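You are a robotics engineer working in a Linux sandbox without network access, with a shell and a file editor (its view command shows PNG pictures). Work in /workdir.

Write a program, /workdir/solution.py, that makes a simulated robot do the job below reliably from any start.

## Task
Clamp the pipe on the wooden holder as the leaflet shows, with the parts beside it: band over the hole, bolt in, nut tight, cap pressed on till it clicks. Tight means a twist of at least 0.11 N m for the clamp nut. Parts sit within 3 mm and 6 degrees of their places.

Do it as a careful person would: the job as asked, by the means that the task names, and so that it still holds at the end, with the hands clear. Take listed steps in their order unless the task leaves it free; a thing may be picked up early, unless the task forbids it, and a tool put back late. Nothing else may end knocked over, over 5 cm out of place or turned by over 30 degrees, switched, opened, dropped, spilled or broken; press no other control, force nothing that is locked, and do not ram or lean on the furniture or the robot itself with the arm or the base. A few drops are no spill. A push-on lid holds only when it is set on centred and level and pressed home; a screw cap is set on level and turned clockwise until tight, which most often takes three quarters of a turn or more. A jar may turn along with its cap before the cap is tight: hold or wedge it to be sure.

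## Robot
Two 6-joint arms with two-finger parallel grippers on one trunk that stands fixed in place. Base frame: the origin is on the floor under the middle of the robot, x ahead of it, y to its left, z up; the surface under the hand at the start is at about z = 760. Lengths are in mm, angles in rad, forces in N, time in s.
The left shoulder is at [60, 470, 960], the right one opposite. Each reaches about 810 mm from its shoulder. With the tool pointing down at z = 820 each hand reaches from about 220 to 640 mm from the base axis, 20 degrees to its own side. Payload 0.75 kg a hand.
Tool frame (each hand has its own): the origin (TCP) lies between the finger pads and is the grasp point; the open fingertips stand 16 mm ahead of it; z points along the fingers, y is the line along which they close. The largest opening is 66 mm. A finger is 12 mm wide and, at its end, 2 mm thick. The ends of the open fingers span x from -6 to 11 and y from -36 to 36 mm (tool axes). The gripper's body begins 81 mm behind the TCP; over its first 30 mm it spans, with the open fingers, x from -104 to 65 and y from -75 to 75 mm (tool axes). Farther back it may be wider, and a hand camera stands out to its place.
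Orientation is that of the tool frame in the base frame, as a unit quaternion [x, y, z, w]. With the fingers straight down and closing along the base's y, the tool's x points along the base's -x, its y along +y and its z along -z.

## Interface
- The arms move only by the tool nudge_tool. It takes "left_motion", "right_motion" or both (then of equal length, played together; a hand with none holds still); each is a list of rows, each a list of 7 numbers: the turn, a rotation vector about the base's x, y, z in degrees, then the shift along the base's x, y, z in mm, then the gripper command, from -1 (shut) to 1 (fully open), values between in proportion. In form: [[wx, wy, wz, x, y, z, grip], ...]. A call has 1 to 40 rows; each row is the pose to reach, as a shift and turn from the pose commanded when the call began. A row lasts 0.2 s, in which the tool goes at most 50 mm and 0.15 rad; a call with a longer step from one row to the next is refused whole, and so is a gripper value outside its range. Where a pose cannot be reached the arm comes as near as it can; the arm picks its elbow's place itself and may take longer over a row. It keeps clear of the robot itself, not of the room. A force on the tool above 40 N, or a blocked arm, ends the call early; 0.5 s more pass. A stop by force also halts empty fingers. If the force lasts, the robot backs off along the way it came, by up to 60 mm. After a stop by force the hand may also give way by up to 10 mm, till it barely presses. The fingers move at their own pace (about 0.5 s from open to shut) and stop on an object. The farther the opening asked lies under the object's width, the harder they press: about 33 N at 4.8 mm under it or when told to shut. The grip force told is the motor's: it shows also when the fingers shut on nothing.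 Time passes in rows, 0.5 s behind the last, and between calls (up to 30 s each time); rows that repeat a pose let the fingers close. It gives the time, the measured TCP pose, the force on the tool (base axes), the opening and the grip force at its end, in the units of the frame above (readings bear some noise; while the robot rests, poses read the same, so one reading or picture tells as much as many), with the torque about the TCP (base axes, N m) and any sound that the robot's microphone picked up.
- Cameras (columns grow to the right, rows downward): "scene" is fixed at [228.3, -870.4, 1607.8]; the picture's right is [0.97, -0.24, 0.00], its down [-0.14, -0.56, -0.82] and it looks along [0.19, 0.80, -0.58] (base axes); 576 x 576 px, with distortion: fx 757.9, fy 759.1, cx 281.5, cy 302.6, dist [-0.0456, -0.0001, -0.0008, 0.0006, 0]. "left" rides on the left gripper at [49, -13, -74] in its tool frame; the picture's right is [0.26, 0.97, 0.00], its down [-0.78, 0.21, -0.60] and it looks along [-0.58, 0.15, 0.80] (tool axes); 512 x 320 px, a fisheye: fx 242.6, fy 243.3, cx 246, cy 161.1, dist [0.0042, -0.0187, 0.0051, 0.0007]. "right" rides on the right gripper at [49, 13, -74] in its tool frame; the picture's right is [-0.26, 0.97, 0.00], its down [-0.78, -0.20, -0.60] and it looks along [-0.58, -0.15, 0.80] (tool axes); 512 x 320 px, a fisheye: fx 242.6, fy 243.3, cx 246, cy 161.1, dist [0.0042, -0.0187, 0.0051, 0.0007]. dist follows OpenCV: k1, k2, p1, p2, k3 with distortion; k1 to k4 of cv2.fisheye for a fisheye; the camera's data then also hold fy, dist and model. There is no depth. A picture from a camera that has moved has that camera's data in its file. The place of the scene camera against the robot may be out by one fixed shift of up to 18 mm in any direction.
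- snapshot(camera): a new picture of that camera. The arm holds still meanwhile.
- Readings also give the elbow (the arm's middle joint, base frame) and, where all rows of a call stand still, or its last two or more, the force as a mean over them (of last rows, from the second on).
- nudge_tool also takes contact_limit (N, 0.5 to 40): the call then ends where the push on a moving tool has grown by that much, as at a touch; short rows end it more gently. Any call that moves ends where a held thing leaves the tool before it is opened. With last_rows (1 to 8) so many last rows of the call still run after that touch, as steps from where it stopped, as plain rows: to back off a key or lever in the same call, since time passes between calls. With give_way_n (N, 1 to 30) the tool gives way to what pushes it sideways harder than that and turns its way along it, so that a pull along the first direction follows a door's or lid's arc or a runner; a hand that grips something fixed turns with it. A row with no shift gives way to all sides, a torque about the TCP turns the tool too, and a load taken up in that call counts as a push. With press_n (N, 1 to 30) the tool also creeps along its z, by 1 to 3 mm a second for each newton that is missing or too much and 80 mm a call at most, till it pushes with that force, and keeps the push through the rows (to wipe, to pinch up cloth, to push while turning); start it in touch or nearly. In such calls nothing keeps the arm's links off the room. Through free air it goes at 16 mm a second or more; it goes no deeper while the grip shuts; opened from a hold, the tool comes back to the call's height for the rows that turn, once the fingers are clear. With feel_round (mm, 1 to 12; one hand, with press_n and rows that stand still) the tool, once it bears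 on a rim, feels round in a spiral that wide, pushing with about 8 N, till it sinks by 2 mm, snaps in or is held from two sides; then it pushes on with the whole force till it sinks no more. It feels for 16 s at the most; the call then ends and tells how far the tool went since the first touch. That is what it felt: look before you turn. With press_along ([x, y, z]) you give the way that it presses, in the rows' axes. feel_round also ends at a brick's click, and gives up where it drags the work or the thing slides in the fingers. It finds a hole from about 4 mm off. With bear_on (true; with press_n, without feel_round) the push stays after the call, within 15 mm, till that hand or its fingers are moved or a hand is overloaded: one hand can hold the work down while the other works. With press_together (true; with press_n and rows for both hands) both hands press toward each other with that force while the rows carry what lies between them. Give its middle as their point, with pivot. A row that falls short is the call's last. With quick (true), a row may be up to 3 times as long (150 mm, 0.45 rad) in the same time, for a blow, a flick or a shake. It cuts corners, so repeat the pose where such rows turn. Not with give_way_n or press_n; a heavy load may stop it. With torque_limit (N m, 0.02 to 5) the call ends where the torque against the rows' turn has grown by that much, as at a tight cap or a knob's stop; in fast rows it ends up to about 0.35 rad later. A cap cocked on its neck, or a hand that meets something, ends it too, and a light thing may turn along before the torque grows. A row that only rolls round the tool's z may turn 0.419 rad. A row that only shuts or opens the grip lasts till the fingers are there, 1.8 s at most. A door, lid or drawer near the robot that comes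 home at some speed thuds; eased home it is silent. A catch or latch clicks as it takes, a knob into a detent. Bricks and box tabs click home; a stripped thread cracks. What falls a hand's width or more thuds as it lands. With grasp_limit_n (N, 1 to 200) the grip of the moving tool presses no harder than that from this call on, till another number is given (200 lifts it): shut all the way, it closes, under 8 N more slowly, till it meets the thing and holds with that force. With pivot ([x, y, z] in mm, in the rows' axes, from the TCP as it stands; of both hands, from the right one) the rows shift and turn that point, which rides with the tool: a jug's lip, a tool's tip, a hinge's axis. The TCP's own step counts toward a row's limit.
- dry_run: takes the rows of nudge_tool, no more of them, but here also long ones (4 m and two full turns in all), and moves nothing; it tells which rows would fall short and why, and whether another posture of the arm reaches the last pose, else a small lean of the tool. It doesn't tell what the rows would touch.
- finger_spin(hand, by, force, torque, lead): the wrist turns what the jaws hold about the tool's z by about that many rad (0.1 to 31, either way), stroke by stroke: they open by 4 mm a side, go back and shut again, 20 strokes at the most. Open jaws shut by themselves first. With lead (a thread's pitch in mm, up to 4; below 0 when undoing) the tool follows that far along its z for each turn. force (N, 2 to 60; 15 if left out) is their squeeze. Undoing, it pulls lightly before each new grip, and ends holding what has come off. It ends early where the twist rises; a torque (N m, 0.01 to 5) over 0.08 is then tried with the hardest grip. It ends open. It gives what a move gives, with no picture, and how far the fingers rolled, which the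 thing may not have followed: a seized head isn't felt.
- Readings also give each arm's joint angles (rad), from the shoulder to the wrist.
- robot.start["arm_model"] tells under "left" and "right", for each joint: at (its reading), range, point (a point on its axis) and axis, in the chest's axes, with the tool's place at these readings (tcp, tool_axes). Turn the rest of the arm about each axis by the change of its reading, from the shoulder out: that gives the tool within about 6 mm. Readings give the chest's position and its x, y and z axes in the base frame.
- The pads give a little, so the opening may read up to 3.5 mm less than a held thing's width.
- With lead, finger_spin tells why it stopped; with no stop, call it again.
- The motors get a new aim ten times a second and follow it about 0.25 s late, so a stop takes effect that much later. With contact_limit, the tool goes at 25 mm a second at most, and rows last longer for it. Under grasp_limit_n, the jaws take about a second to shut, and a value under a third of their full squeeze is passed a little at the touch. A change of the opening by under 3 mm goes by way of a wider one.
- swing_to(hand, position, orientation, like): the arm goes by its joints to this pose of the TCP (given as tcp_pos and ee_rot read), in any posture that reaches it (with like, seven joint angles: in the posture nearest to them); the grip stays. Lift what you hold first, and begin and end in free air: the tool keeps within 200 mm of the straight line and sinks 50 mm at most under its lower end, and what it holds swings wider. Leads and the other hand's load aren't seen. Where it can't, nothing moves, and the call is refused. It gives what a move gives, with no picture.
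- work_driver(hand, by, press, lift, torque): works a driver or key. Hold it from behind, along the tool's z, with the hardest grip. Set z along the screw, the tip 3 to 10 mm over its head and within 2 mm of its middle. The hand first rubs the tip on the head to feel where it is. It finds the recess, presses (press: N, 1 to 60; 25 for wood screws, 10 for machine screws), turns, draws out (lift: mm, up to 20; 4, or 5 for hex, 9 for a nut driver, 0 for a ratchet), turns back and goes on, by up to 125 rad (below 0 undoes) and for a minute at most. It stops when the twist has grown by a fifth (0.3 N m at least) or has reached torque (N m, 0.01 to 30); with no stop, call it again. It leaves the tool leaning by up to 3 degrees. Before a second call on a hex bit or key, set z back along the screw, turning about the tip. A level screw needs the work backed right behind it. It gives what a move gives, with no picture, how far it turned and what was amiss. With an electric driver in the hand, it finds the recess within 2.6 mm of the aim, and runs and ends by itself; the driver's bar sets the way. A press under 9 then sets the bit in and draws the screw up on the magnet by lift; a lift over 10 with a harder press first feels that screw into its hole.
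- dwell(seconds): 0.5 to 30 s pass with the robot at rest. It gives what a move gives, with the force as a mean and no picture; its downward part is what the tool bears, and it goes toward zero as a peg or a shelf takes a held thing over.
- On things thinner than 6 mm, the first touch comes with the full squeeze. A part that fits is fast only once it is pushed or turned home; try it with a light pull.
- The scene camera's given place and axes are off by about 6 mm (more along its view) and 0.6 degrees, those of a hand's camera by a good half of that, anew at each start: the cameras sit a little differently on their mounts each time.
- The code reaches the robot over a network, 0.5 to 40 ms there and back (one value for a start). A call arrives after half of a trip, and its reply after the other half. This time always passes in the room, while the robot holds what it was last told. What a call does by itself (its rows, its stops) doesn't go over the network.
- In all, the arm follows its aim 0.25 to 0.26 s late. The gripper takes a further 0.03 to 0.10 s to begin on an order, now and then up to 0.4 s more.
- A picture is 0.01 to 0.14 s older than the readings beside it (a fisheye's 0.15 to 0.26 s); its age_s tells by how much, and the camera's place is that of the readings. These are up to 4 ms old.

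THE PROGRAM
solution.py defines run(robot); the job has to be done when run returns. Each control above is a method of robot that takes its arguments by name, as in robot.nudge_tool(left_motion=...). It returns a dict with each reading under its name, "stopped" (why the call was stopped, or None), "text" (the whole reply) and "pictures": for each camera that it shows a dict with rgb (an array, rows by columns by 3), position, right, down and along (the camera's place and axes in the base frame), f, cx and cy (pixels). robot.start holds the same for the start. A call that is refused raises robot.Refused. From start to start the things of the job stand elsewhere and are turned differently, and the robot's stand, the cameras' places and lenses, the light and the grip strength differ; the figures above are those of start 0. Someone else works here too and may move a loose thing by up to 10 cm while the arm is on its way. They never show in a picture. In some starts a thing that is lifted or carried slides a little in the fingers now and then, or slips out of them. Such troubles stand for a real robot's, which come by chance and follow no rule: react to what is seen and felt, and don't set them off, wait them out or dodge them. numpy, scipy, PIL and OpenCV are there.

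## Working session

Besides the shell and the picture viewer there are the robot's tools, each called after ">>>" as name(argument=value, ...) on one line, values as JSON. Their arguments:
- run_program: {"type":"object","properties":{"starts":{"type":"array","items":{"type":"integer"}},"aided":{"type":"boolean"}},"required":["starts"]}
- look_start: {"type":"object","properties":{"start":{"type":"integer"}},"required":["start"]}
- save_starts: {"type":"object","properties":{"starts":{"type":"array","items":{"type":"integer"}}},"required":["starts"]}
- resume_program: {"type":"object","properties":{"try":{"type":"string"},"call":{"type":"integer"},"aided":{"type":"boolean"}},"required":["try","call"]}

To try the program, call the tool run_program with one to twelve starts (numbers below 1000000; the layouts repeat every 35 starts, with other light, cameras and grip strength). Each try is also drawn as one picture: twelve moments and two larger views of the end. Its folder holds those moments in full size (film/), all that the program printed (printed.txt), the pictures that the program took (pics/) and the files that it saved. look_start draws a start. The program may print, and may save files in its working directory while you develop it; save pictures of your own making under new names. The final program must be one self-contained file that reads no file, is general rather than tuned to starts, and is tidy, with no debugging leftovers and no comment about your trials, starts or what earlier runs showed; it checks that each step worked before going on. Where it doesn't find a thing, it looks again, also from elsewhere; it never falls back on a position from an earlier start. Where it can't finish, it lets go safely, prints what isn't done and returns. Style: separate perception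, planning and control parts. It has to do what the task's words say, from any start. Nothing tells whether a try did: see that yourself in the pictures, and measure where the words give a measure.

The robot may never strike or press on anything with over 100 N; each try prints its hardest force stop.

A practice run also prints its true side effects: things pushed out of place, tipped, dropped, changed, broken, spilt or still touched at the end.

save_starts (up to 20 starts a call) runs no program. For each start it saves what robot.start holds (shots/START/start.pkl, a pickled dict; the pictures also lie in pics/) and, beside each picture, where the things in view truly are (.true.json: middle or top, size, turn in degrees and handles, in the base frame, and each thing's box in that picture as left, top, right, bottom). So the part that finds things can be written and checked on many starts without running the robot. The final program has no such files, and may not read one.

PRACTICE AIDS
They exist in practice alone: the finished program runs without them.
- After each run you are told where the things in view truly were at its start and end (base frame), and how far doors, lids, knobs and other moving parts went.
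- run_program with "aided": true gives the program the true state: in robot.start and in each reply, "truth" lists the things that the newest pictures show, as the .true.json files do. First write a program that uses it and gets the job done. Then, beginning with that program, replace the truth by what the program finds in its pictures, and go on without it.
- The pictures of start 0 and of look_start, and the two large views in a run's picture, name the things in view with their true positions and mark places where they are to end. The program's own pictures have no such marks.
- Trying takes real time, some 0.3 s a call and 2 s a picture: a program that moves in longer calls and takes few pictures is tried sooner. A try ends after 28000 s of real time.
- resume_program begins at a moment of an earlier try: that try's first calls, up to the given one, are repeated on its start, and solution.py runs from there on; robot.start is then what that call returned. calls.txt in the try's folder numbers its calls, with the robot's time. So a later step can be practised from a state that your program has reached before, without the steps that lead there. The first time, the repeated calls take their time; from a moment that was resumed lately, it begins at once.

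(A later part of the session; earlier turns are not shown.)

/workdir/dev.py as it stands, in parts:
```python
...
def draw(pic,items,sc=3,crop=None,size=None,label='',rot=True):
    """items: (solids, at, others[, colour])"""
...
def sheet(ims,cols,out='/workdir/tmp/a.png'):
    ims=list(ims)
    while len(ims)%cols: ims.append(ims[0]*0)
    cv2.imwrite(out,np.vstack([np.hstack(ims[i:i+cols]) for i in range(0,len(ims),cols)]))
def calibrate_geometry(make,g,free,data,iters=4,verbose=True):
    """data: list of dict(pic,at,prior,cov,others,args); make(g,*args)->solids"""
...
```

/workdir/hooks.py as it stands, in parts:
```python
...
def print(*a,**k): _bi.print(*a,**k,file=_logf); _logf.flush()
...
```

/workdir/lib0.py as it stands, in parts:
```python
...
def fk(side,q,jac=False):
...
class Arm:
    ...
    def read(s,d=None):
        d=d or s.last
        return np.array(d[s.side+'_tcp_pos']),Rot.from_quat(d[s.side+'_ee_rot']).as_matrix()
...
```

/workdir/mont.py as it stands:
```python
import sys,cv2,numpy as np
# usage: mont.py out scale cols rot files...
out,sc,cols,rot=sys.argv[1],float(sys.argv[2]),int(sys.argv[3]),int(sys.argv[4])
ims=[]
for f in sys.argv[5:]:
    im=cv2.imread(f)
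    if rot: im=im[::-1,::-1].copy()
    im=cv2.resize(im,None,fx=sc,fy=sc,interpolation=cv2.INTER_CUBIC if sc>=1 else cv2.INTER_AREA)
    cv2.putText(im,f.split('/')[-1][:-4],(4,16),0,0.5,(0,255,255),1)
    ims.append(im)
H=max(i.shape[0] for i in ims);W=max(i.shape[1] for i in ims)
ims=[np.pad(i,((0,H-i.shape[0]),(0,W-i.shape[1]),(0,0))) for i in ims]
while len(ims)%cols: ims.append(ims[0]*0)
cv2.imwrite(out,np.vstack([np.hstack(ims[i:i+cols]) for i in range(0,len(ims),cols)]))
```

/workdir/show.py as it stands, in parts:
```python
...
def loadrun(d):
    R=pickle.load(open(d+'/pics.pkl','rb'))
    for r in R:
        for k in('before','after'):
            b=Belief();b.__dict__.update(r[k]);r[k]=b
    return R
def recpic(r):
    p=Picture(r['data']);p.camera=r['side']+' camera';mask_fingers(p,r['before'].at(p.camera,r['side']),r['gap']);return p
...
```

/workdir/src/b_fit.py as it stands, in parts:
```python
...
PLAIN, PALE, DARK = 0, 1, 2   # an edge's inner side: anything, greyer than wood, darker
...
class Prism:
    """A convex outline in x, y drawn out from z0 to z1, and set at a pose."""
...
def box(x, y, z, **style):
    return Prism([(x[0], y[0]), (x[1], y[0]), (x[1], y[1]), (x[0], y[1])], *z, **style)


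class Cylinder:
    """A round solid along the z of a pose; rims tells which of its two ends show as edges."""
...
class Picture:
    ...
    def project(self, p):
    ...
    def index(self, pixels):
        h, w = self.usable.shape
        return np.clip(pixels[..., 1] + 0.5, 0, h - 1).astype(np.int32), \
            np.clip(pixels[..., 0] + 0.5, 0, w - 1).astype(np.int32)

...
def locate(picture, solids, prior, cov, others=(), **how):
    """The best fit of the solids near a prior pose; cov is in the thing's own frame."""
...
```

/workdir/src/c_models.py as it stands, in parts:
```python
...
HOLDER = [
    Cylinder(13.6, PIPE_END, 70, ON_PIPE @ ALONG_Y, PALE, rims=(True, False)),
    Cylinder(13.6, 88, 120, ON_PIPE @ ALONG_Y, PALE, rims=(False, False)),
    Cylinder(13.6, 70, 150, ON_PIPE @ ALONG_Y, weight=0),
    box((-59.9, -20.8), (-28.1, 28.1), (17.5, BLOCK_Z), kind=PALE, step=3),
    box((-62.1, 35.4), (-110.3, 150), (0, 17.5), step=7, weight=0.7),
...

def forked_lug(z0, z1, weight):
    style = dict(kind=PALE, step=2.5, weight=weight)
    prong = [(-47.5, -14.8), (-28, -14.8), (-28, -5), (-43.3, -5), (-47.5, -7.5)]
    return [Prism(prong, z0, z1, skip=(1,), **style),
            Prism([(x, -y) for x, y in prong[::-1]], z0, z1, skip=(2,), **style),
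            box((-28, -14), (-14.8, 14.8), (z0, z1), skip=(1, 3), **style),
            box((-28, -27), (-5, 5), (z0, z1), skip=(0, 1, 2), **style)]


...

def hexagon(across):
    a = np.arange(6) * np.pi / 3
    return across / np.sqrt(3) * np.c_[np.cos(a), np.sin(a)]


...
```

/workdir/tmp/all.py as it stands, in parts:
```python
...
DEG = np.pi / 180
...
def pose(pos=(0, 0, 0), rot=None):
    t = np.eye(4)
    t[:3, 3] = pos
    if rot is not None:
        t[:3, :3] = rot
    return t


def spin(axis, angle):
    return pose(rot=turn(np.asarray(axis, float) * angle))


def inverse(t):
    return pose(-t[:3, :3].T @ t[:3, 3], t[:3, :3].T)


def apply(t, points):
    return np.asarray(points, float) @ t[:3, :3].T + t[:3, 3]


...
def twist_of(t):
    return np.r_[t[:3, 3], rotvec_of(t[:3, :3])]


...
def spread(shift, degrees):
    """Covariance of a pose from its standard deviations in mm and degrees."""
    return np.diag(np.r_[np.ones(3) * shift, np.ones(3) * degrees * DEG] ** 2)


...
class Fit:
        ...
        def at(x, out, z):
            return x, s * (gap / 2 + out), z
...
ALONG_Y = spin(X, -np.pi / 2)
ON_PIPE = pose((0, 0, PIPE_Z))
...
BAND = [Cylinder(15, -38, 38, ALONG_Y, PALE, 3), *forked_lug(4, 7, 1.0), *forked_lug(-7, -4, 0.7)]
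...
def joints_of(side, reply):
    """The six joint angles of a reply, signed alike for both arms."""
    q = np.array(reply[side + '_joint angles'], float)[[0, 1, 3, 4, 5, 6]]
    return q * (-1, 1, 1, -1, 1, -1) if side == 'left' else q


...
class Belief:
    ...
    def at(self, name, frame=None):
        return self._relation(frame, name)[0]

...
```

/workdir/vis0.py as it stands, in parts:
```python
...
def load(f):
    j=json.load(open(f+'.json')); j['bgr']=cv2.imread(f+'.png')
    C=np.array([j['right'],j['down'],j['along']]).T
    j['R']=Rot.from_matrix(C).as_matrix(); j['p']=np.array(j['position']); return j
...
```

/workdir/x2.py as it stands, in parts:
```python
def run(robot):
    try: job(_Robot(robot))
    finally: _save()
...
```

>>> resume_program(try="010_start31", call=74, aided=true)

```text
start 31: the program ran to its end; ended at 194 s after 34 calls; force stops 0; side effects: none; picture: runs/011_start31/film.png
truly, at the start (base frame, mm): steel band clamp middle [521.0, -162.0, 773.0], turned -75.0 degrees; short carriage bolt middle [354.0, -247.0, 775.0], turned 52.0 degrees; clamp nut middle [350.0, 53.0, 764.0], turned -156.0 degrees; white end cap middle [323.0, -301.0, 773.0], turned 162.0 degrees; tall socket middle [350.0, 100.0, 792.0], turned -107.0 degrees; spare repair clamp sprung half middle [376.0, -681.0, 990.0], turned to 16.4 degrees (shut 0.0, open 60.0); spare repair clamp middle [370.0, -682.0, 965.0], turned -80.0 degrees; steel parts dish middle [570.0, -690.0, 981.0], turned -90.0 degrees; clamp leaflet middle [614.0, 89.0, 854.0], turned -87.0 degrees; carriage bolt middle [339.0, -797.0, 968.0], turned 120.0 degrees; 3/8 inch hex nut middle [338.0, -794.0, 968.0], turned 120.0 degrees; small 7/16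 inch socket middle [450.0, -830.0, 974.0], turned -90.0 degrees
truly, at the end (base frame, mm): steel band clamp middle [451.0, -80.0, 808.0], turned -89.0 degrees; short carriage bolt middle [354.0, -247.0, 775.0], turned 52.0 degrees; clamp nut middle [350.0, 53.0, 764.0], turned -156.0 degrees; white end cap middle [323.0, -301.0, 773.0], turned 162.0 degrees; tall socket middle [350.0, 100.0, 792.0], turned -107.0 degrees; spare repair clamp middle [370.0, -682.0, 965.0], turned -80.0 degrees; spare repair clamp sprung half middle [376.0, -681.0, 990.0], turned to 16.4 degrees (shut 0.0, open 60.0); clamp leaflet middle [614.0, 89.0, 854.0], turned -87.0 degrees
truly, parts that move: spare repair clamp sprung half turns from 0 (shut) to 60 (open) degrees: 16.4 at the start, 16.4 to 16.4 on the way, 16.4 at the end; blue bleed cock turns from 0 (shut) to 90 (open) degrees: 0 at the start, 0 to 0 on the way, 0 at the end; red supply valve lever turns from 0 (shut) to 90 (open) degrees: 0 at the start, 0 to 0 on the way, 0 at the end
```

```bash
cd /workdir; cut -c1-230 runs/011_start31/log.txt; RAW=1 python3 show.py runs/011_start31 0-90
```

```text
  #78 r sees holder True sup 0.53 n 253 moved [-1.7  0.4 -1.1] [-0.  -0.   0.3]
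  #78 r sees band False sup 0.14 n 223 moved [0. 0. 0.] [0. 0. 0.]
band [-0.  4. -1.] [ 0. -4.  0.] {'name': 'steel band clamp', 'centre': [451.0, -80.0, 808.0], 'size': [76.0, 64.0, 32.0], 'yaw': -89.0, 'tilt': 5, 'foot_top_z': [788.0, 828.0]}
[-165.96    3.14  125.35] [ 0.85  0.01 -0.52]
  #80 r sees holder True sup 0.37 n 371 moved [-1.3 -0.6  0.4] [0.1 0.1 0.3]
  #80 r sees band False sup 0.21 n 220 moved [0. 0. 0.] [0. 0. 0.]
band [ 0.  4. -1.] [ 0. -4.  0.] {'name': 'steel band clamp', 'centre': [451.0, -80.0, 808.0], 'size': [76.0, 64.0, 32.0], 'yaw': -89.0, 'tilt': 5, 'foot_top_z': [788.0, 828.0]}
[-151.96  -67.97   92.45] [ 0.79  0.47 -0.39]
  #82 r sees holder True sup 0.38 n 408 moved [-0.7 -0.3 -0. ] [-0.   0.1 -0. ]
  #82 r sees band False sup 0.14 n 218 moved [0. 0. 0.] [0. 0. 0.]
band [ 0.  4. -1.] [ 0. -4. -0.] {'name': 'steel band clamp', 'centre': [451.0, -80.0, 808.0], 'size': [76.0, 64.0, 32.0], 'yaw': -89.0, 'tilt': 5, 'foot_top_z': [788.0, 828.0]}
[-135.2  -124.28  107.21] [ 0.57  0.75 -0.35]
  #85 r sees holder True sup 0.44 n 292 moved [-0.   0.2  0.9] [-0.1 -0.4  0.2]
  #85 r sees band False sup 0.13 n 240 moved [0. 0. 0.] [0. 0. 0.]
band [ 0.  4. -1.] [ 0. -4. -0.] {'name': 'steel band clamp', 'centre': [451.0, -80.0, 808.0], 'size': [76.0, 64.0, 32.0], 'yaw': -89.0, 'tilt': 5, 'foot_top_z': [788.0, 828.0]}
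[-142.81   56.37  124.04] [ 0.75 -0.37 -0.55]
  #87 r sees holder True sup 0.55 n 238 moved [-0.2 -0.4  0.4] [-0.2  0.1  0.1]
  #87 r sees band False sup 0.14 n 199 moved [0. 0. 0.] [0. 0. 0.]
band [ 0.  4. -1.] [ 0. -4.  0.] {'name': 'steel band clamp', 'centre': [451.0, -80.0, 808.0], 'size': [76.0, 64.0, 32.0], 'yaw': -89.0, 'tilt': 5, 'foot_top_z': [788.0, 828.0]}
[-113.48    0.49  155.71] [ 0.53 -0.   -0.85]
  #90 r sees bolt True sup 0.48 n 95 moved [ 1.9 -5.9  0. ] [-0.1  0.  -0.3]
  #90 r sees holder False sup 0.00 n 0 moved [0. 0. 0.] [0. 0. 0.]
bolt [ 358.99 -248.63  760.  ] 51.81963803360702 {'name': 'short carriage bolt', 'centre': [354.0, -247.0, 775.0], 'size': [20.0, 20.0, 30.0], 'yaw': 52.0, 'tilt': 0, 'foot_top_z': [760.0, 790.0]}
  #93 r sees bolt True sup 0.46 n 97 moved [0.5 2.6 0.1] [ 0.2 -0.1  3.4]
  #93 r sees holder True sup 0.45 n 209 moved [ 4.6 -0.9  0.1] [-0.1 -0.1 -0.4]
bolt [ 356.34 -248.05  760.  ] 55.50606835984121 {'name': 'short carriage bolt', 'centre': [354.0, -247.0, 775.0], 'size': [20.0, 20.0, 30.0], 'yaw': 52.0, 'tilt': 0, 'foot_top_z': [760.0, 790.0]}
  #95 r sees bolt True sup 0.36 n 95 moved [ 1.  -0.9  0.8] [-0.1 -0.   0.6]
  #95 r sees holder False sup 0.00 n 0 moved [0. 0. 0.] [0. 0. 0.]
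bolt [ 356.79 -248.1   760.  ] 56.09428515866651 {'name': 'short carriage bolt', 'centre': [354.0, -247.0, 775.0], 'size': [20.0, 20.0, 30.0], 'yaw': 52.0, 'tilt': 0, 'foot_top_z': [760.0, 790.0]}
  #97 r sees nut True sup 0.44 n 60 moved [ 1.   1.5 -0.2] [-0.  -0.  -7.4]
  #97 r sees holder True sup 0.44 n 249 moved [ 0.6 -0.9  0.4] [-0.2  0.   0.1]
nut [348.99  52.36 760.  ] -163.38706812782408 {'name': 'clamp nut', 'centre': [350.0, 53.0, 764.0], 'size': [14.0, 16.0, 8.0], 'yaw': -156.0, 'tilt': 0, 'foot_top_z': [760.0, 768.0]}
  #99 r sees nut True sup 0.47 n 60 moved [-0.3  0.7 -0.1] [ 0.   0.  -4.1]
  #99 r sees holder True sup 0.48 n 183 moved [0.2 0.3 0.6] [-0.2 -0.1  0.2]
nut [349.27  52.25 759.99] -167.53603752629408 {'name': 'clamp nut', 'centre': [350.0, 53.0, 764.0], 'size': [14.0, 16.0, 8.0], 'yaw': -156.0, 'tilt': 0, 'foot_top_z': [760.0, 768.0]}
  #101 r sees nut True sup 0.49 n 68 moved [-1.1  1.5  0.7] [ 0.2  0.2 -2.2]
  #101 r sees holder True sup 0.43 n 280 moved [ 0.4 -0.1 -0.6] [-0.1 -0.   0.1]
nut [349.42  52.38 760.  ] -169.66912045254804 {'name': 'clamp nut', 'centre': [350.0, 53.0, 764.0], 'size': [14.0, 16.0, 8.0], 'yaw': -156.0, 'tilt': 0, 'foot_top_z': [760.0, 768.0]}
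  #104 r sees cap True sup 0.41 n 64 moved [-3.7 -0.3  0.6] [ 0.   0.1 -0. ]
  #104 r sees holder True sup 0.34 n 26 moved [-0.4  0.1 -1. ] [-0.1  0.1  0. ]
cap [ 326.44 -301.73  760.01] 162.00083567663026 {'name': 'white end cap', 'centre': [323.0, -301.0, 773.0], 'size': [33.0, 33.0, 27.0], 'yaw': 162.0, 'tilt': 0, 'foot_top_z': [760.0, 787.0]}
  #106 r sees cap True sup 0.41 n 63 moved [ 0.5 -0.2  0.9] [-0.1 -0.   0. ]
  #106 r sees holder True sup 0.48 n 162 moved [ 1.9 -0.7 -0.2] [ 0.1  0.2 -0.3]
cap [ 325.9  -301.57  760.02] 162.00082761722106 {'name': 'white end cap', 'centre': [323.0, -301.0, 773.0], 'size': [33.0, 33.0, 27.0], 'yaw': 162.0, 'tilt': 0, 'foot_top_z': [760.0, 787.0]}
  #108 r sees cap True sup 0.41 n 61 moved [-0.4 -1.   2.3] [-0.   0.1  0. ]
  #108 r sees holder False sup 0.00 n 0 moved [0. 0. 0.] [0. 0. 0.]
cap [ 326.16 -301.27  760.03] 161.99935520851878 {'name': 'white end cap', 'centre': [323.0, -301.0, 773.0], 'size': [33.0, 33.0, 27.0], 'yaw': 162.0, 'tilt': 0, 'foot_top_z': [760.0, 787.0]}
```

View /workdir/tmp/a.png

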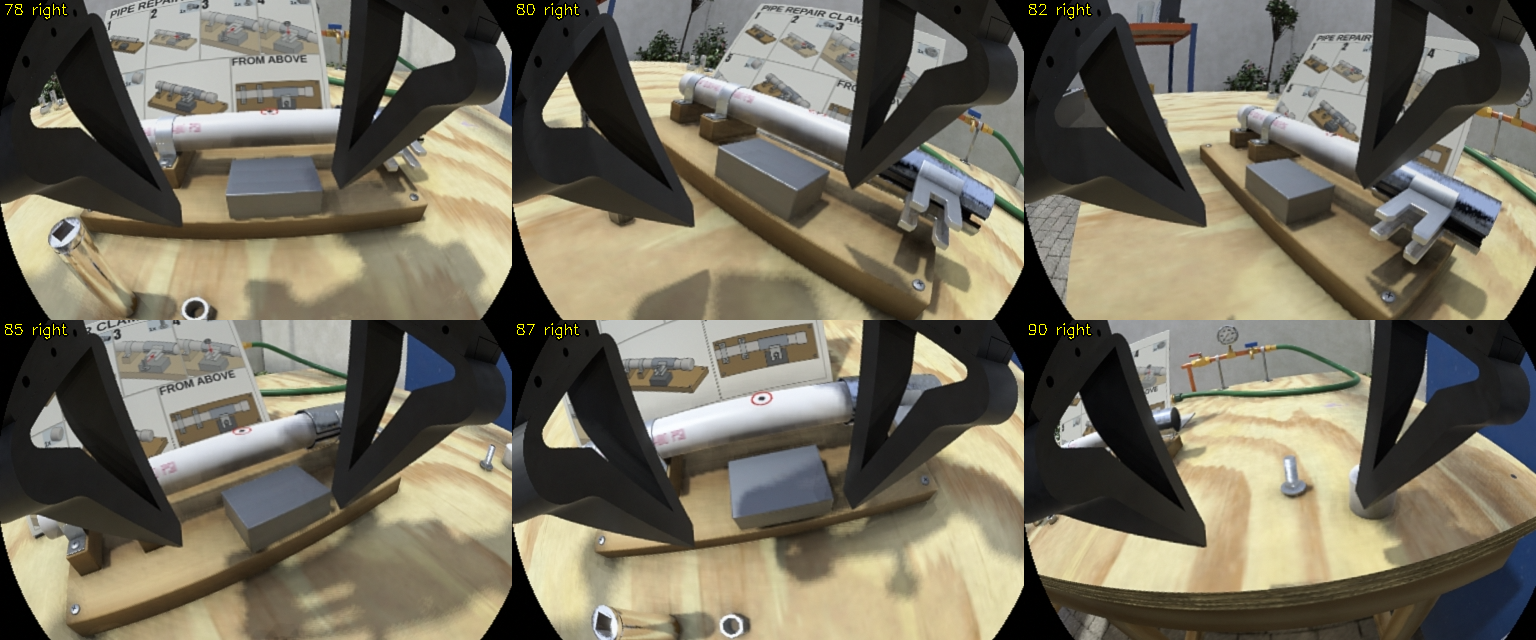

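```bash
cd /workdir; cat tmp/b1.py | head -40; cat > tmp/b2.py <<'E'
import sys; sys.path.insert(0,'/workdir')
from show import *
def make(g):
    def lug(z0,z1,w):
        st=dict(kind=PALE,step=2.5,weight=w);tip,W,se,sh,ch,cw=g['tip'],g['W'],g['se'],g['sh'],g['ch'],g['cw']
        prong=[(tip,-W),(se,-W),(se,-sh),(ch,-sh),(tip,-cw)]
        return [Prism(prong,z0,z1,skip=(1,),**st),Prism([(x,-y) for x,y in prong[::-1]],z0,z1,skip=(2,),**st),
            box((se,-14.5),(-W,W),(z0,z1),skip=(1,3),**st),box((se,se+1),(-sh,sh),(z0,z1),skip=(0,1,2),**st)]
    return [Cylinder(g['r'],-g['L'],g['L'],ALONG_Y,PALE,3),*lug(g['u0'],g['u1'],1),*lug(g['l0'],g['l1'],.7)]
g=dict(r=15.5,L=38,tip=-47.5,W=14.8,se=-28,sh=5,ch=-43.3,cw=7.5,u0=4,u1=7,l0=-7,l1=-4)
data=[]
for run,nos in(('009_start15',(11,14,18)),('010_start15',(9,11)),('010_start5',(11,14,24,31,34)),('010_start31',(10,14,17,24,28,40)),('010_start12',(13,30,39)),('011_start31',(80,82))):
    for r in loadrun('runs/'+run):
        if r['no'] in nos:
            p=recpic(r);B=r['after'];at=B.at('band',p.camera)
            if run.startswith('011'): at=B.at('holder',p.camera)@ON_PIPE@pose((0,-90,-1.5))@spin(X,4*DEG);at=locate(p,BAND,at,spread(2,3)).at
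            data.append(dict(pic=p,at=at,prior=at,cov=spread(2,2)))
g=calibrate_geometry(make,g,['r','tip','W','se','sh','ch','cw','u0','u1','l0','l1'],data,5)
ims=[draw(d['pic'],[(make(g),d['at'],())],3,d['pic'].project(apply(d['at'],[-16,0,0])),(500,400),'%.2f'%d['fit'].support) for d in data]
sheet([ims[i] for i in(2,4,7,12,13,17,19,20,18)],3)
E
export OMP_NUM_THREADS=1; python3 tmp/b2.py
```

```text
import sys; sys.path.insert(0,'/workdir')
from dev import *
g=dict(r=16,L=38,xt=-48,w=15,s=5.3,xs=-27,xc=-44,sc=8,u0=4,u1=7,l0=-7,l1=-4,xr=-16)
def make(g):
    S=[Cylinder(g['r'],-g['L'],g['L'],ALONG_Y,PALE,3)]
    for z0,z1,w in((g['u0'],g['u1'],1),(g['l0'],g['l1'],0.7)):
        p=[(g['xt'],-g['w']),(g['xs'],-g['w']),(g['xs'],-g['s']),(g['xc'],-g['s']),(g['xt'],-g['sc'])]
        S.append(Prism(p,z0,z1,kind=PALE,step=2.5,weight=w,skip=(1,)))
        S.append(Prism([(x,-y) for x,y in p[::-1]],z0,z1,kind=PALE,step=2.5,weight=w,skip=(2,)))
        S.append(box((g['xs'],g['xr']),(-g['w'],g['w']),(z0,z1),kind=PALE,step=2.5,weight=w,skip=(1,3)))
        S.append(box((g['xs'],g['xs']+1),(-g['s'],g['s']),(z0,z1),kind=PALE,step=2.5,weight=w,skip=(0,1,2)))
    return S
def band_pose(t):
    R=spin(Z,(t['yaw']+90)*DEG)@spin(Y,-11*DEG)
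    return pose(t['centre'])@R@pose((16,0,0))
if __name__=='__main__':
  data=[]
  L=[(0,'005_start0/pics/'+k) for k in['027_right','023_right','020_right','008_left','006_left','010_left']]+[(0,'003_start0/pics/009_left'),(0,'003_start0/pics/006_left'),(2,'006_start2/pics/003_right'),(5,'006_start5/pics/003_right'),(4,'006_start4/pics/012_left'),(4,'006_start4/pics/006_right'),(8,'006_start8/pics/012_left'),(11,'006_start11/pics/004_right')]
  for s,f in L:
    if not os.path.exists('runs/'+f+'.png'): print('no',f);continue
    t=[t for c in('scene','left','right') for t in json.load(open(f'shots/{s}/pics/000_{c}.true.json'))['things'] if t['name']=='steel band clamp'][0]
    pic=handpic('runs/'+f);at=inverse(pic.told)@band_pose(t);cov=spread(7,2.0)
    ft=locate(pic,make(g),at,cov);pic._maps={};data.append(dict(pic=pic,at=ft.at,prior=at,cov=cov))
  g=calibrate_geometry(make,g,[k for k in g if k not in('L','xr')],data,iters=6,verbose=False)
  sheet([draw(d['pic'],[(make(g),d['at'],())],sc=3 if i==0 else 4,crop=True,size=(400,330),label='%.2f'%d['fit'].support) for i,d in enumerate(data[:12])],4)
0 sup 0.416 step 0.63
1 sup 0.438 step 0.48
2 sup 0.448 step 0.33
3 sup 0.451 step 0.28
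4 sup 0.453 step 0.33
r=15.33(0.04) tip=-47.24(0.12) W=14.57(0.04) se=-27.76(0.09) sh=5.22(0.03) ch=-43.16(0.22) cw=7.00(0.11) u0=5.23(0.23) u1=6.54(0.19) l0=-7.43(0.20) l1=-5.46(0.23)
```

View /workdir/tmp/a.png

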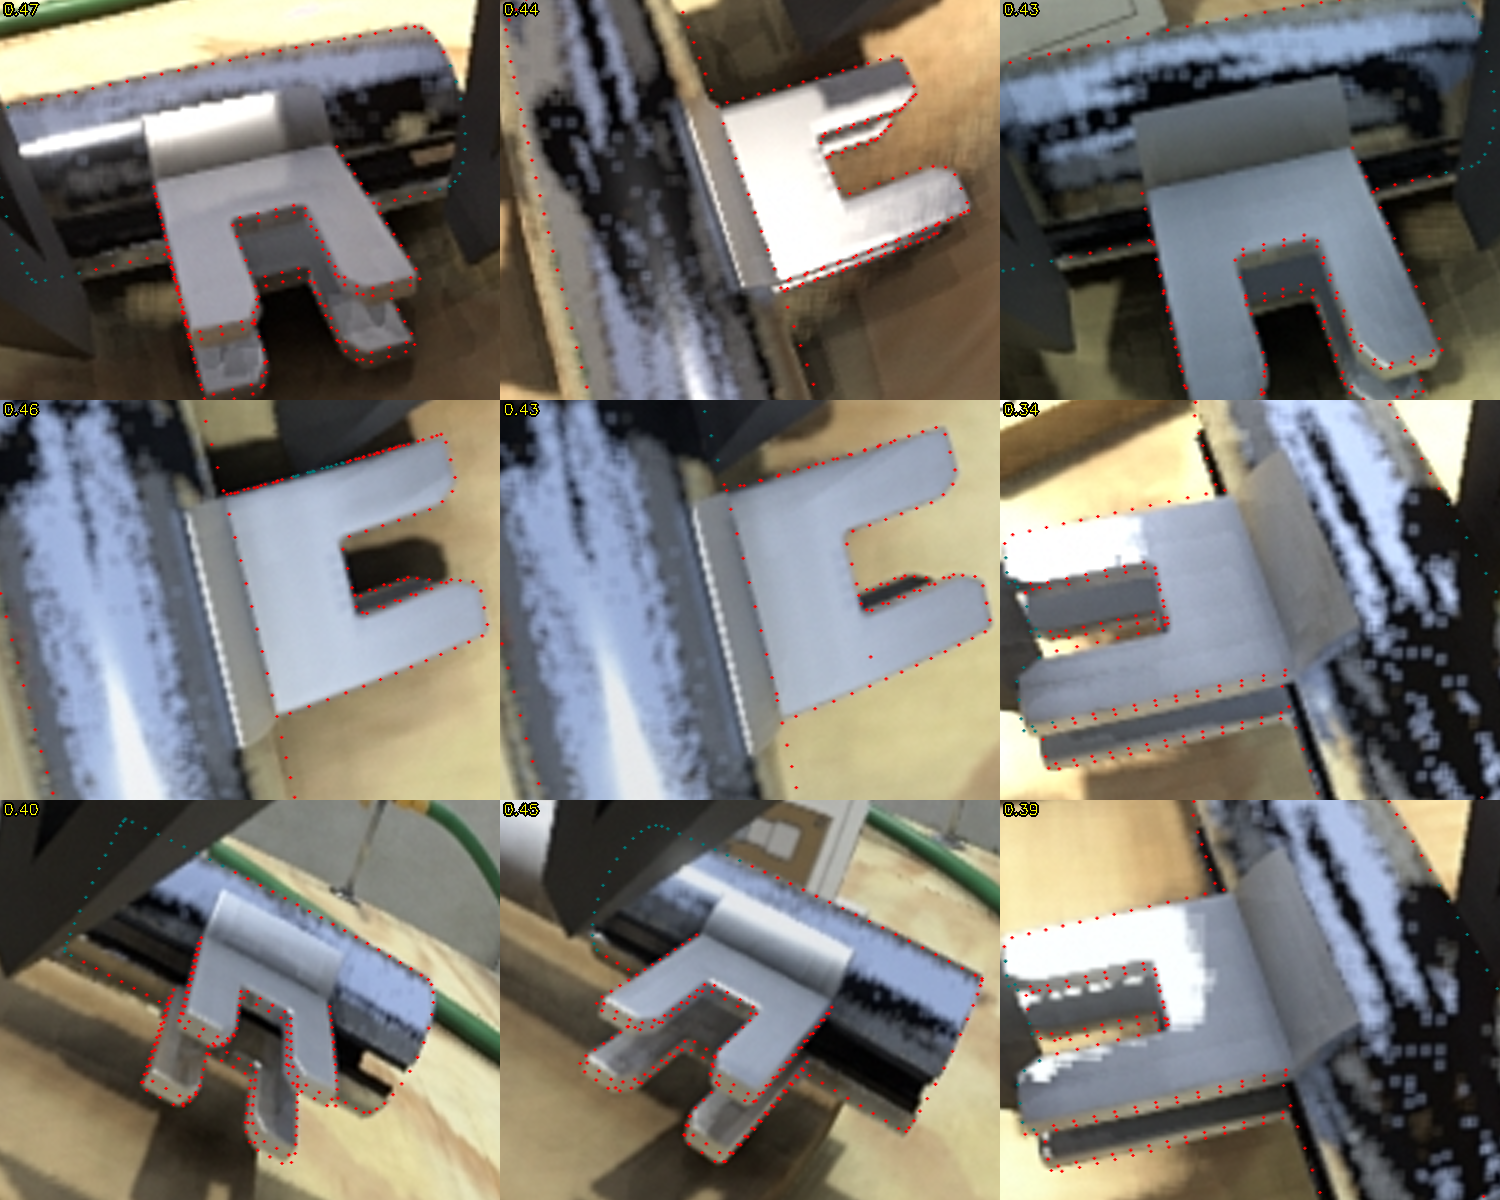

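```bash
cd /workdir; python3 - <<'E'
s=open('/workdir/src/c_models.py').read()
a=s.index('def forked_lug');b=s.index('def hexagon')
s=s[:a]+'''LUG_TIP, LUG_HALF, LUG_TOP, SLOT_END = -47.3, 14.6, 7.0, -27.8


def forked_lug(z0, z1, weight):
    style = dict(kind=PALE, step=2.5, weight=weight)
    prong = [(LUG_TIP, -LUG_HALF), (SLOT_END, -LUG_HALF), (SLOT_END, -5.2), (-43.2, -5.2),
             (LUG_TIP, -7.0)]
    return [Prism(prong, z0, z1, skip=(1,), **style),
            Prism([(x, -y) for x, y in prong[::-1]], z0, z1, skip=(2,), **style),
            box((SLOT_END, -14.5), (-LUG_HALF, LUG_HALF), (z0, z1), skip=(1, 3), **style),
            box((SLOT_END, -27), (-5.2, 5.2), (z0, z1), skip=(0, 1, 2), **style)]


BAND = [Cylinder(15.4, -38, 38, ALONG_Y, PALE, 3), *forked_lug(4.9, LUG_TOP, 1.0),
        *forked_lug(-LUG_TOP, -4.9, 0.7)]


'''+s[b:]
open('/workdir/src/c_models.py','w').write(s)
E
cat > tmp/b3.py <<'E'
import sys; sys.path.insert(0,'/workdir')
from show import *
ims=[]
for r in loadrun('runs/010_start31'):
    if r['no'] in (62,73,75):
        p=recpic(r);B=r['after'];Hc=B.at('holder',p.camera);at=Hc@ON_PIPE@pose((0,3,-1))@spin(Y,-4*DEG)
        f=locate(p,BAND,at,np.diag([.7,3,1,.005,.07,.005])**2,[(inverse(at)@Hc,HOLDER)]);d=twist_of(inverse(Hc@ON_PIPE)@f.at);print(f.support,d[:3],d[3:]/DEG,apply(inverse(Hc)@f.at,[-47.3,0,-7]))
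        ims.append(draw(p,[(BAND,f.at,()),(HOLDER,Hc,[(inverse(Hc)@f.at,BAND)],(255,0,0))],4,p.project(apply(f.at,[-25,0,0])),(500,400)))
sheet(ims,3)
E
export OMP_NUM_THREADS=1; python3 tmp/b3.py; python3 - <<'E'
import cv2,numpy as np
a=cv2.imread('/workdir/tmp/a.png');f=cv2.imread('/workdir/runs/010_start31/film.png');print(f.shape)
b=f[600:];b=cv2.resize(b,(1500,int(b.shape[0]*1500/b.shape[1])));cv2.imwrite('/workdir/tmp/a.png',np.vstack([a,b]))
E
```

```text
0.29435642866904765 [-0.37  1.68  0.71] [ 0.26 -4.27 -0.06] [-47.02   1.78  40.2 ]
0.32871297527385746 [0.04 5.01 0.61] [ 0.14 -7.38  0.02] [-45.97   5.02  37.59]
0.34921214906123627 [-0.48  4.64 -0.62] [-0.01 -5.25 -0.21] [-46.94   4.81  38.08]
(1000, 1280, 3)
```

View /workdir/tmp/a.png

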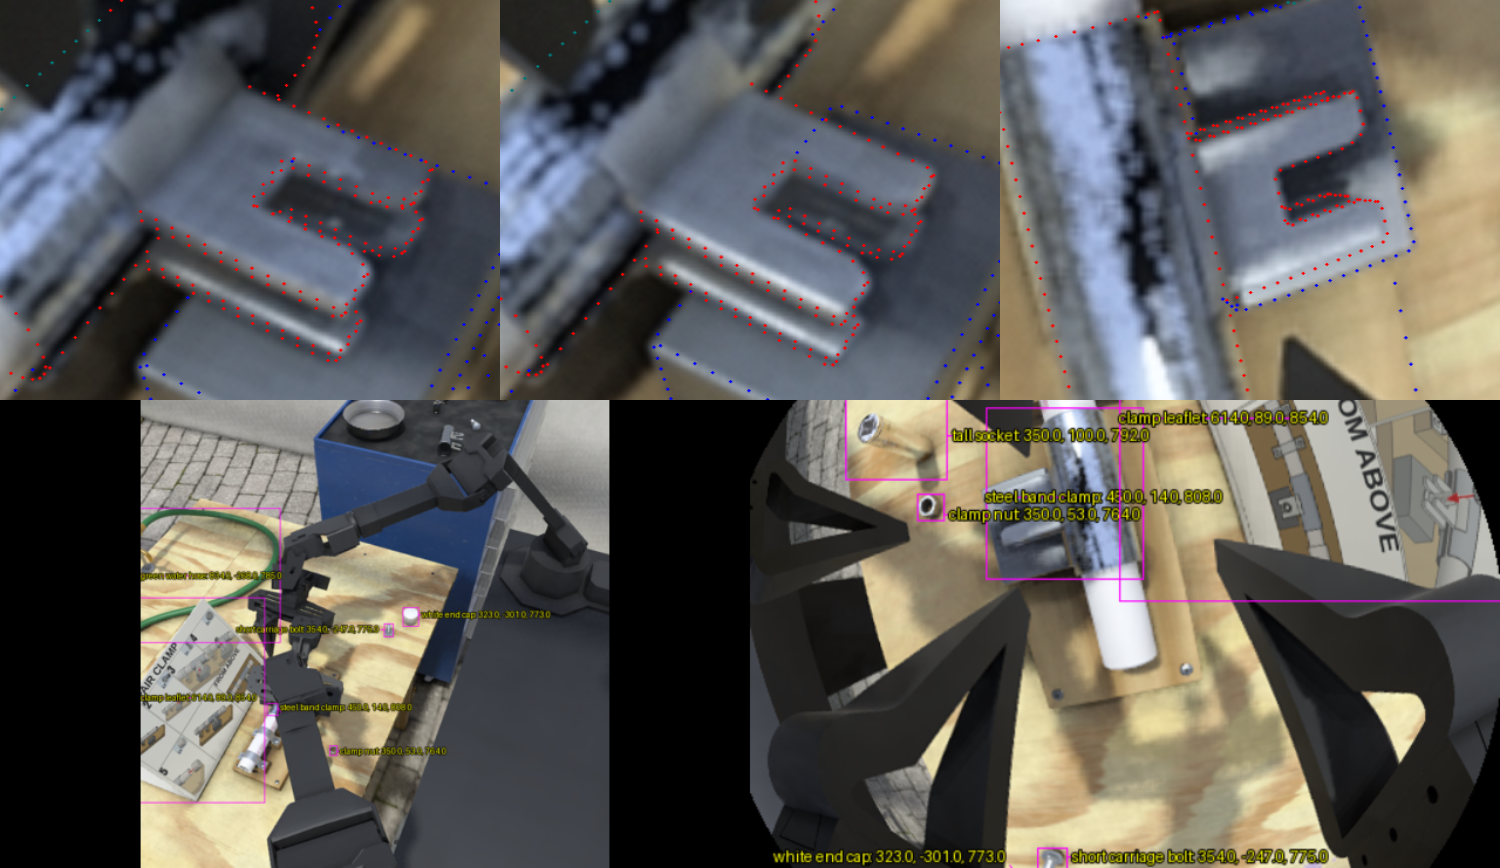

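```bash
cd /workdir; ls runs/003_start0/pics/*png runs/004_start0/pics/*png | tr '\n' ' '; python3 mont.py tmp/a.png 0.6 5 1 runs/003_start0/pics/0*_left.png runs/004_start0/pics/0*_left.png runs/004_start0/pics/0*_right.png
```

```text
runs/003_start0/pics/000_left.png runs/003_start0/pics/000_right.png runs/003_start0/pics/000_scene.png runs/003_start0/pics/002_left.png runs/003_start0/pics/004_left.png runs/003_start0/pics/006_left.png runs/003_start0/pics/009_left.png runs/003_start0/pics/011_left.png runs/003_start0/pics/013_left.png runs/003_start0/pics/014_scene.png runs/003_start0/pics/017_right.png runs/003_start0/pics/020_right.png runs/003_start0/pics/023_right.png runs/003_start0/pics/025_right.png runs/003_start0/pics/026_scene.png runs/004_start0/pics/000_left.png runs/004_start0/pics/000_right.png runs/004_start0/pics/000_scene.png runs/004_start0/pics/004_left.png 
```

View /workdir/tmp/a.png

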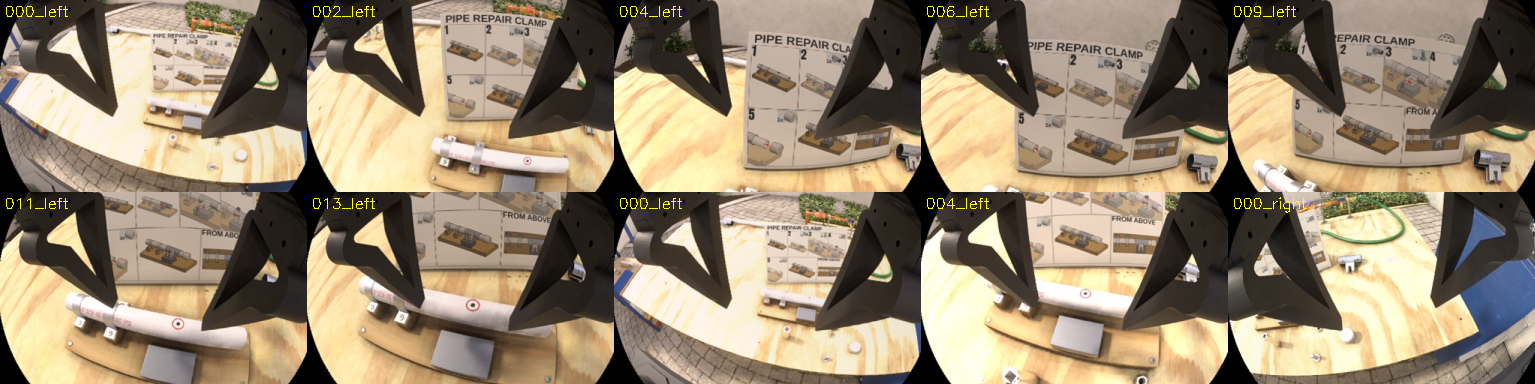

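```bash
cd /workdir; python3 mont.py tmp/b.png 0.6 4 1 runs/005_start0/pics/0{10,13,16}_left.png runs/005_start0/pics/020_right.png; python3 - <<'E'
import cv2,numpy as np
b=cv2.imread('/workdir/tmp/b.png')
ims=[]
for f in('013','016'):
    a=cv2.imread(f'/workdir/runs/005_start0/pics/{f}_left.png')[::-1,::-1]
    ims.append(cv2.resize(a[20:260,150:390],(b.shape[1]//2,b.shape[1]//2),interpolation=cv2.INTER_CUBIC))
c=np.hstack(ims);cv2.imwrite('/workdir/tmp/a.png',np.vstack([b[:,:c.shape[1]],c]))
E
```

```text
(no output)
```

View /workdir/tmp/a.png

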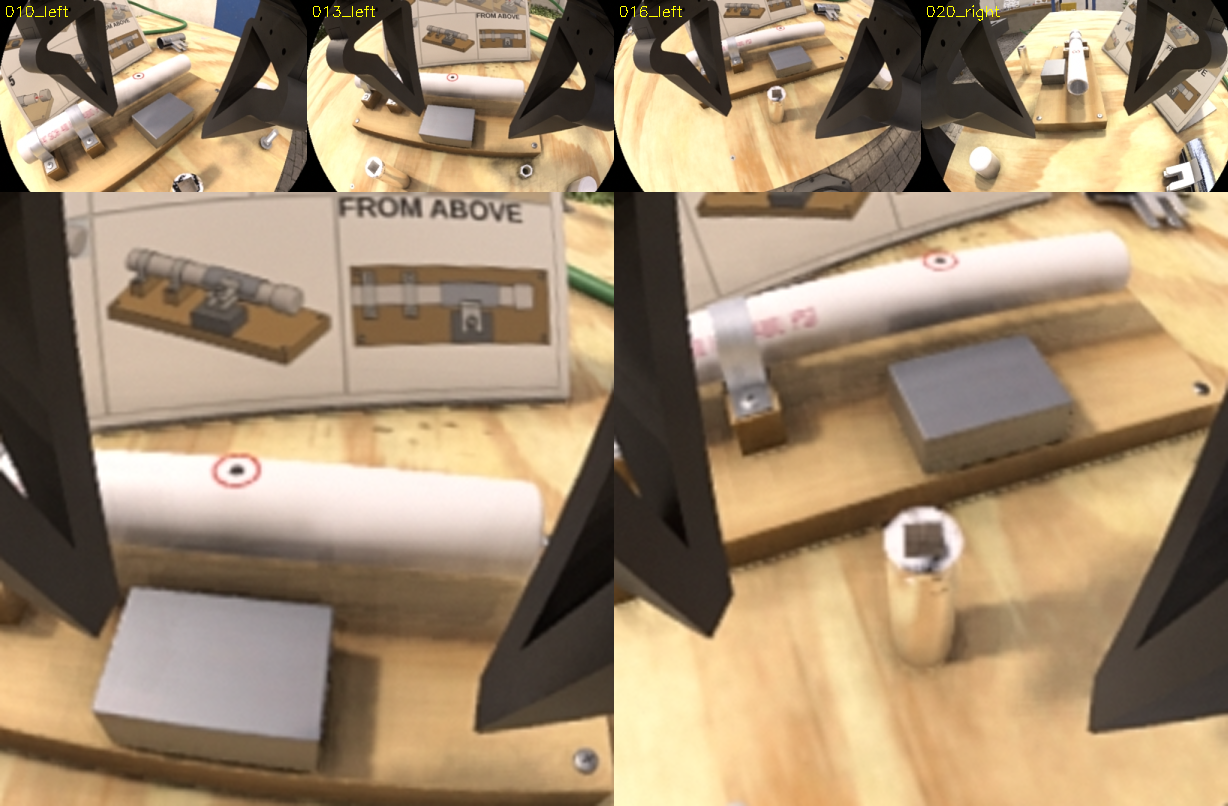

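```bash
cd /workdir; cat > tmp/k4.py <<'E'
import sys; sys.path.insert(0,'/workdir')
from dev import *
import lib0
import matplotlib; matplotlib.use('Agg'); import matplotlib.pyplot as plt
L=pickle.load(open('runs/008_start0/log.pkl','rb'))
T=[];D=[]
for l in L:
    q=joints_of('left',l['last']);p,R,J=lib0.fk('left',q,True);J[:3]/=1000
    T.append(J.T@np.r_[l['last']['left_contact_force'],l['last']['left_moment']]);D.append(l['qc']-q)
T=np.array(T);D=np.array(D)*1e3
fig,ax=plt.subplots(2,3,figsize=(12,6))
for j in range(6):
    ax.flat[j].plot(D[:,j],T[:,j],'.-',lw=.3);print(j,np.polyfit(D[:,j],T[:,j],1),np.corrcoef(D[:,j],T[:,j])[0,1])
plt.savefig('tmp/a.png',dpi=80)
E
python3 tmp/k4.py
```

```text
Traceback (most recent call last):
  File "/workdir/tmp/k4.py", line 4, in <module>
    import matplotlib; matplotlib.use('Agg'); import matplotlib.pyplot as plt
    ^^^^^^^^^^^^^^^^^
ModuleNotFoundError: No module named 'matplotlib'
```

```bash
cd /workdir; sed -i '/matplotlib/d;/plt\./d;s/ax.flat\[j\].plot(D\[:,j\],T\[:,j\],.*lw=.3);//' tmp/k4.py; cat >> tmp/k4.py <<'E'
for d,t in list(zip(D,T))[8:48]: print(d.round(0),t.round(2))
E
python3 tmp/k4.py
```

```text
0 [-0.04 -0.04] -0.6366819759367676
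1 [0.03 0.12] 0.5000910022135343
2 [-0.3  -7.58] -0.9084036778457439
3 [-0.04  0.11] -0.6016886149910532
4 [ 0.22 -2.44] 0.39128152630646346
5 [-0.01 -0.02] -0.8047107963968431
[  4.  19. -34.   9.  13.   4.] [-0.06  0.93  2.89 -0.18  1.69 -0.09]
[  2.  19. -37.   9.  15.   2.] [ 0.08  0.72  2.95 -0.12  1.99 -0.1 ]
[  4.  17. -31.   6.  12.   1.] [-0.12  1.09  2.98 -0.17  1.73 -0.1 ]
[  5.  18. -33.   8.  12.   2.] [-0.4   0.78  2.89 -0.26  1.84 -0.08]
[  3.  19. -36.  10.  14.   2.] [ 0.2   0.55  2.16 -0.02  1.47 -0.12]
[  5.  17. -30.   5.   8.   5.] [ 0.02  0.28  1.55 -0.07  1.12 -0.02]
[  3.  14. -27.   1.  11.   2.] [ 0.33  0.13  1.3   0.03  0.98 -0.06]
[  1.  11. -24.  -1.   9.  -1.] [-0.09  0.51  1.37 -0.09  0.78  0.01]
[ -1.   8. -21.   4.   9.  -4.] [-0.59 -0.24 -0.91 -0.17 -0.52  0.04]
[ -3.   5. -18.   2.  10.  -7.] [-0.21 -0.33 -1.18 -0.03 -0.7   0.03]
[ -5.   2. -15.  -0.   8. -10.] [ 0.04 -0.32 -1.4   0.14 -0.94  0.11]
[ -5.  -1. -17.  -2.  11.  -3.] [ 0.15 -0.41 -2.37  0.2  -1.56  0.13]
[ -4.  -4. -18.  -4.   9.  -2.] [ 0.03 -0.79 -3.1   0.15 -2.05  0.11]
[ -6.  -5. -18.   3.   9.  -5.] [ 0.09 -0.12 -2.96  0.11 -2.15  0.06]
[ -4.  -5. -17.   1.   7.  -6.] [ 0.21 -0.47 -3.21  0.23 -2.24  0.13]
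[ -4.  -3. -19.  -1.   5.  -9.] [ 0.23  0.12 -2.79  0.24 -2.19  0.09]
[ -5.  -2. -25.  -0.  14.  -4.] [ 0.8  -0.26 -3.13  0.44 -2.2   0.13]
[ -3.  -5. -22.  -2.  13.  -3.] [ 0.45  0.78 -1.52  0.3  -1.47  0.14]
[ -3.  -6. -19.  -4.  11.  -4.] [ 0.1   0.45 -1.88  0.19 -1.67  0.13]
[ -5.  -9. -16.   1.   9.  -7.] [ 0.12  0.32 -2.16  0.13 -1.85  0.05]
[ -6.  -2. -21.   3.  14. -10.] [ 0.07 -0.36 -2.98  0.14 -2.03  0.11]
[ -6.  -5. -20.   1.  12. -12.] [ 0.29 -0.17 -2.38  0.25 -1.68  0.14]
[ -8.  -8. -17.  -1.  10. -13.] [ 0.05  0.32 -1.97  0.11 -1.71  0.1 ]
[ -8.  -7. -14.   4.   7.  -7.] [ 0.28  0.61 -1.73  0.21 -1.64  0.13]
[ -8.  -9. -11.   3.   5.  -8.] [ 0.38  0.1  -2.13  0.28 -1.73  0.14]
[ -9.  -5. -20.   3.  13. -10.] [ 0.37 -0.25 -2.8   0.26 -1.93  0.07]
[ -7.  -4. -19.   1.  11. -11.] [ 0.27  0.16 -2.77  0.24 -2.14  0.16]
[ -7.  -5. -20.  -1.  11. -10.] [ 0.27 -0.44 -2.93  0.21 -1.98  0.16]
[ -8.  -7. -17.   4.   7.  -6.] [ 0.15 -0.03 -2.21  0.14 -1.72  0.11]
[ -6.  -6. -15.   2.   5.  -8.] [ 0.29 -0.56 -3.25  0.21 -2.19  0.12]
[ -4.  -3. -18.   4.   7.  -3.] [ 0.47 -0.1  -2.18  0.21 -1.52  0.04]
[ -2.  -0. -21.   6.  11.  -0.] [ 0.36  0.23 -1.78  0.16 -1.41 -0.  ]
[ -0.   3. -28.   3.  16.  -0.] [ 0.04  0.38 -0.98 -0.03 -0.94 -0.02]
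[  2.   6. -29.   3.  11.   3.] [-0.26  1.27  1.29 -0.11  0.37  0.  ]
[  4.   9. -32.   5.  13.   6.] [-0.7   0.75  1.4  -0.34  0.73 -0.04]
[  6.  12. -30.   2.   8.   3.] [-0.3   0.81  2.54 -0.15  1.49 -0.05]
[  4.  15. -33.   6.  12.   3.] [ 0.07  0.4   1.04 -0.01  0.7  -0.1 ]
[  6.  18. -36.   2.  14.   6.] [ 0.02  0.35  2.25 -0.07  1.5  -0.05]
[  7.  21. -34.   4.  14.   9.] [-0.38  0.77  2.78 -0.25  1.7  -0.09]
[  3.  19. -33.   6.  15.  -0.] [-0.27  0.3   2.43 -0.21  1.62 -0.11]
```

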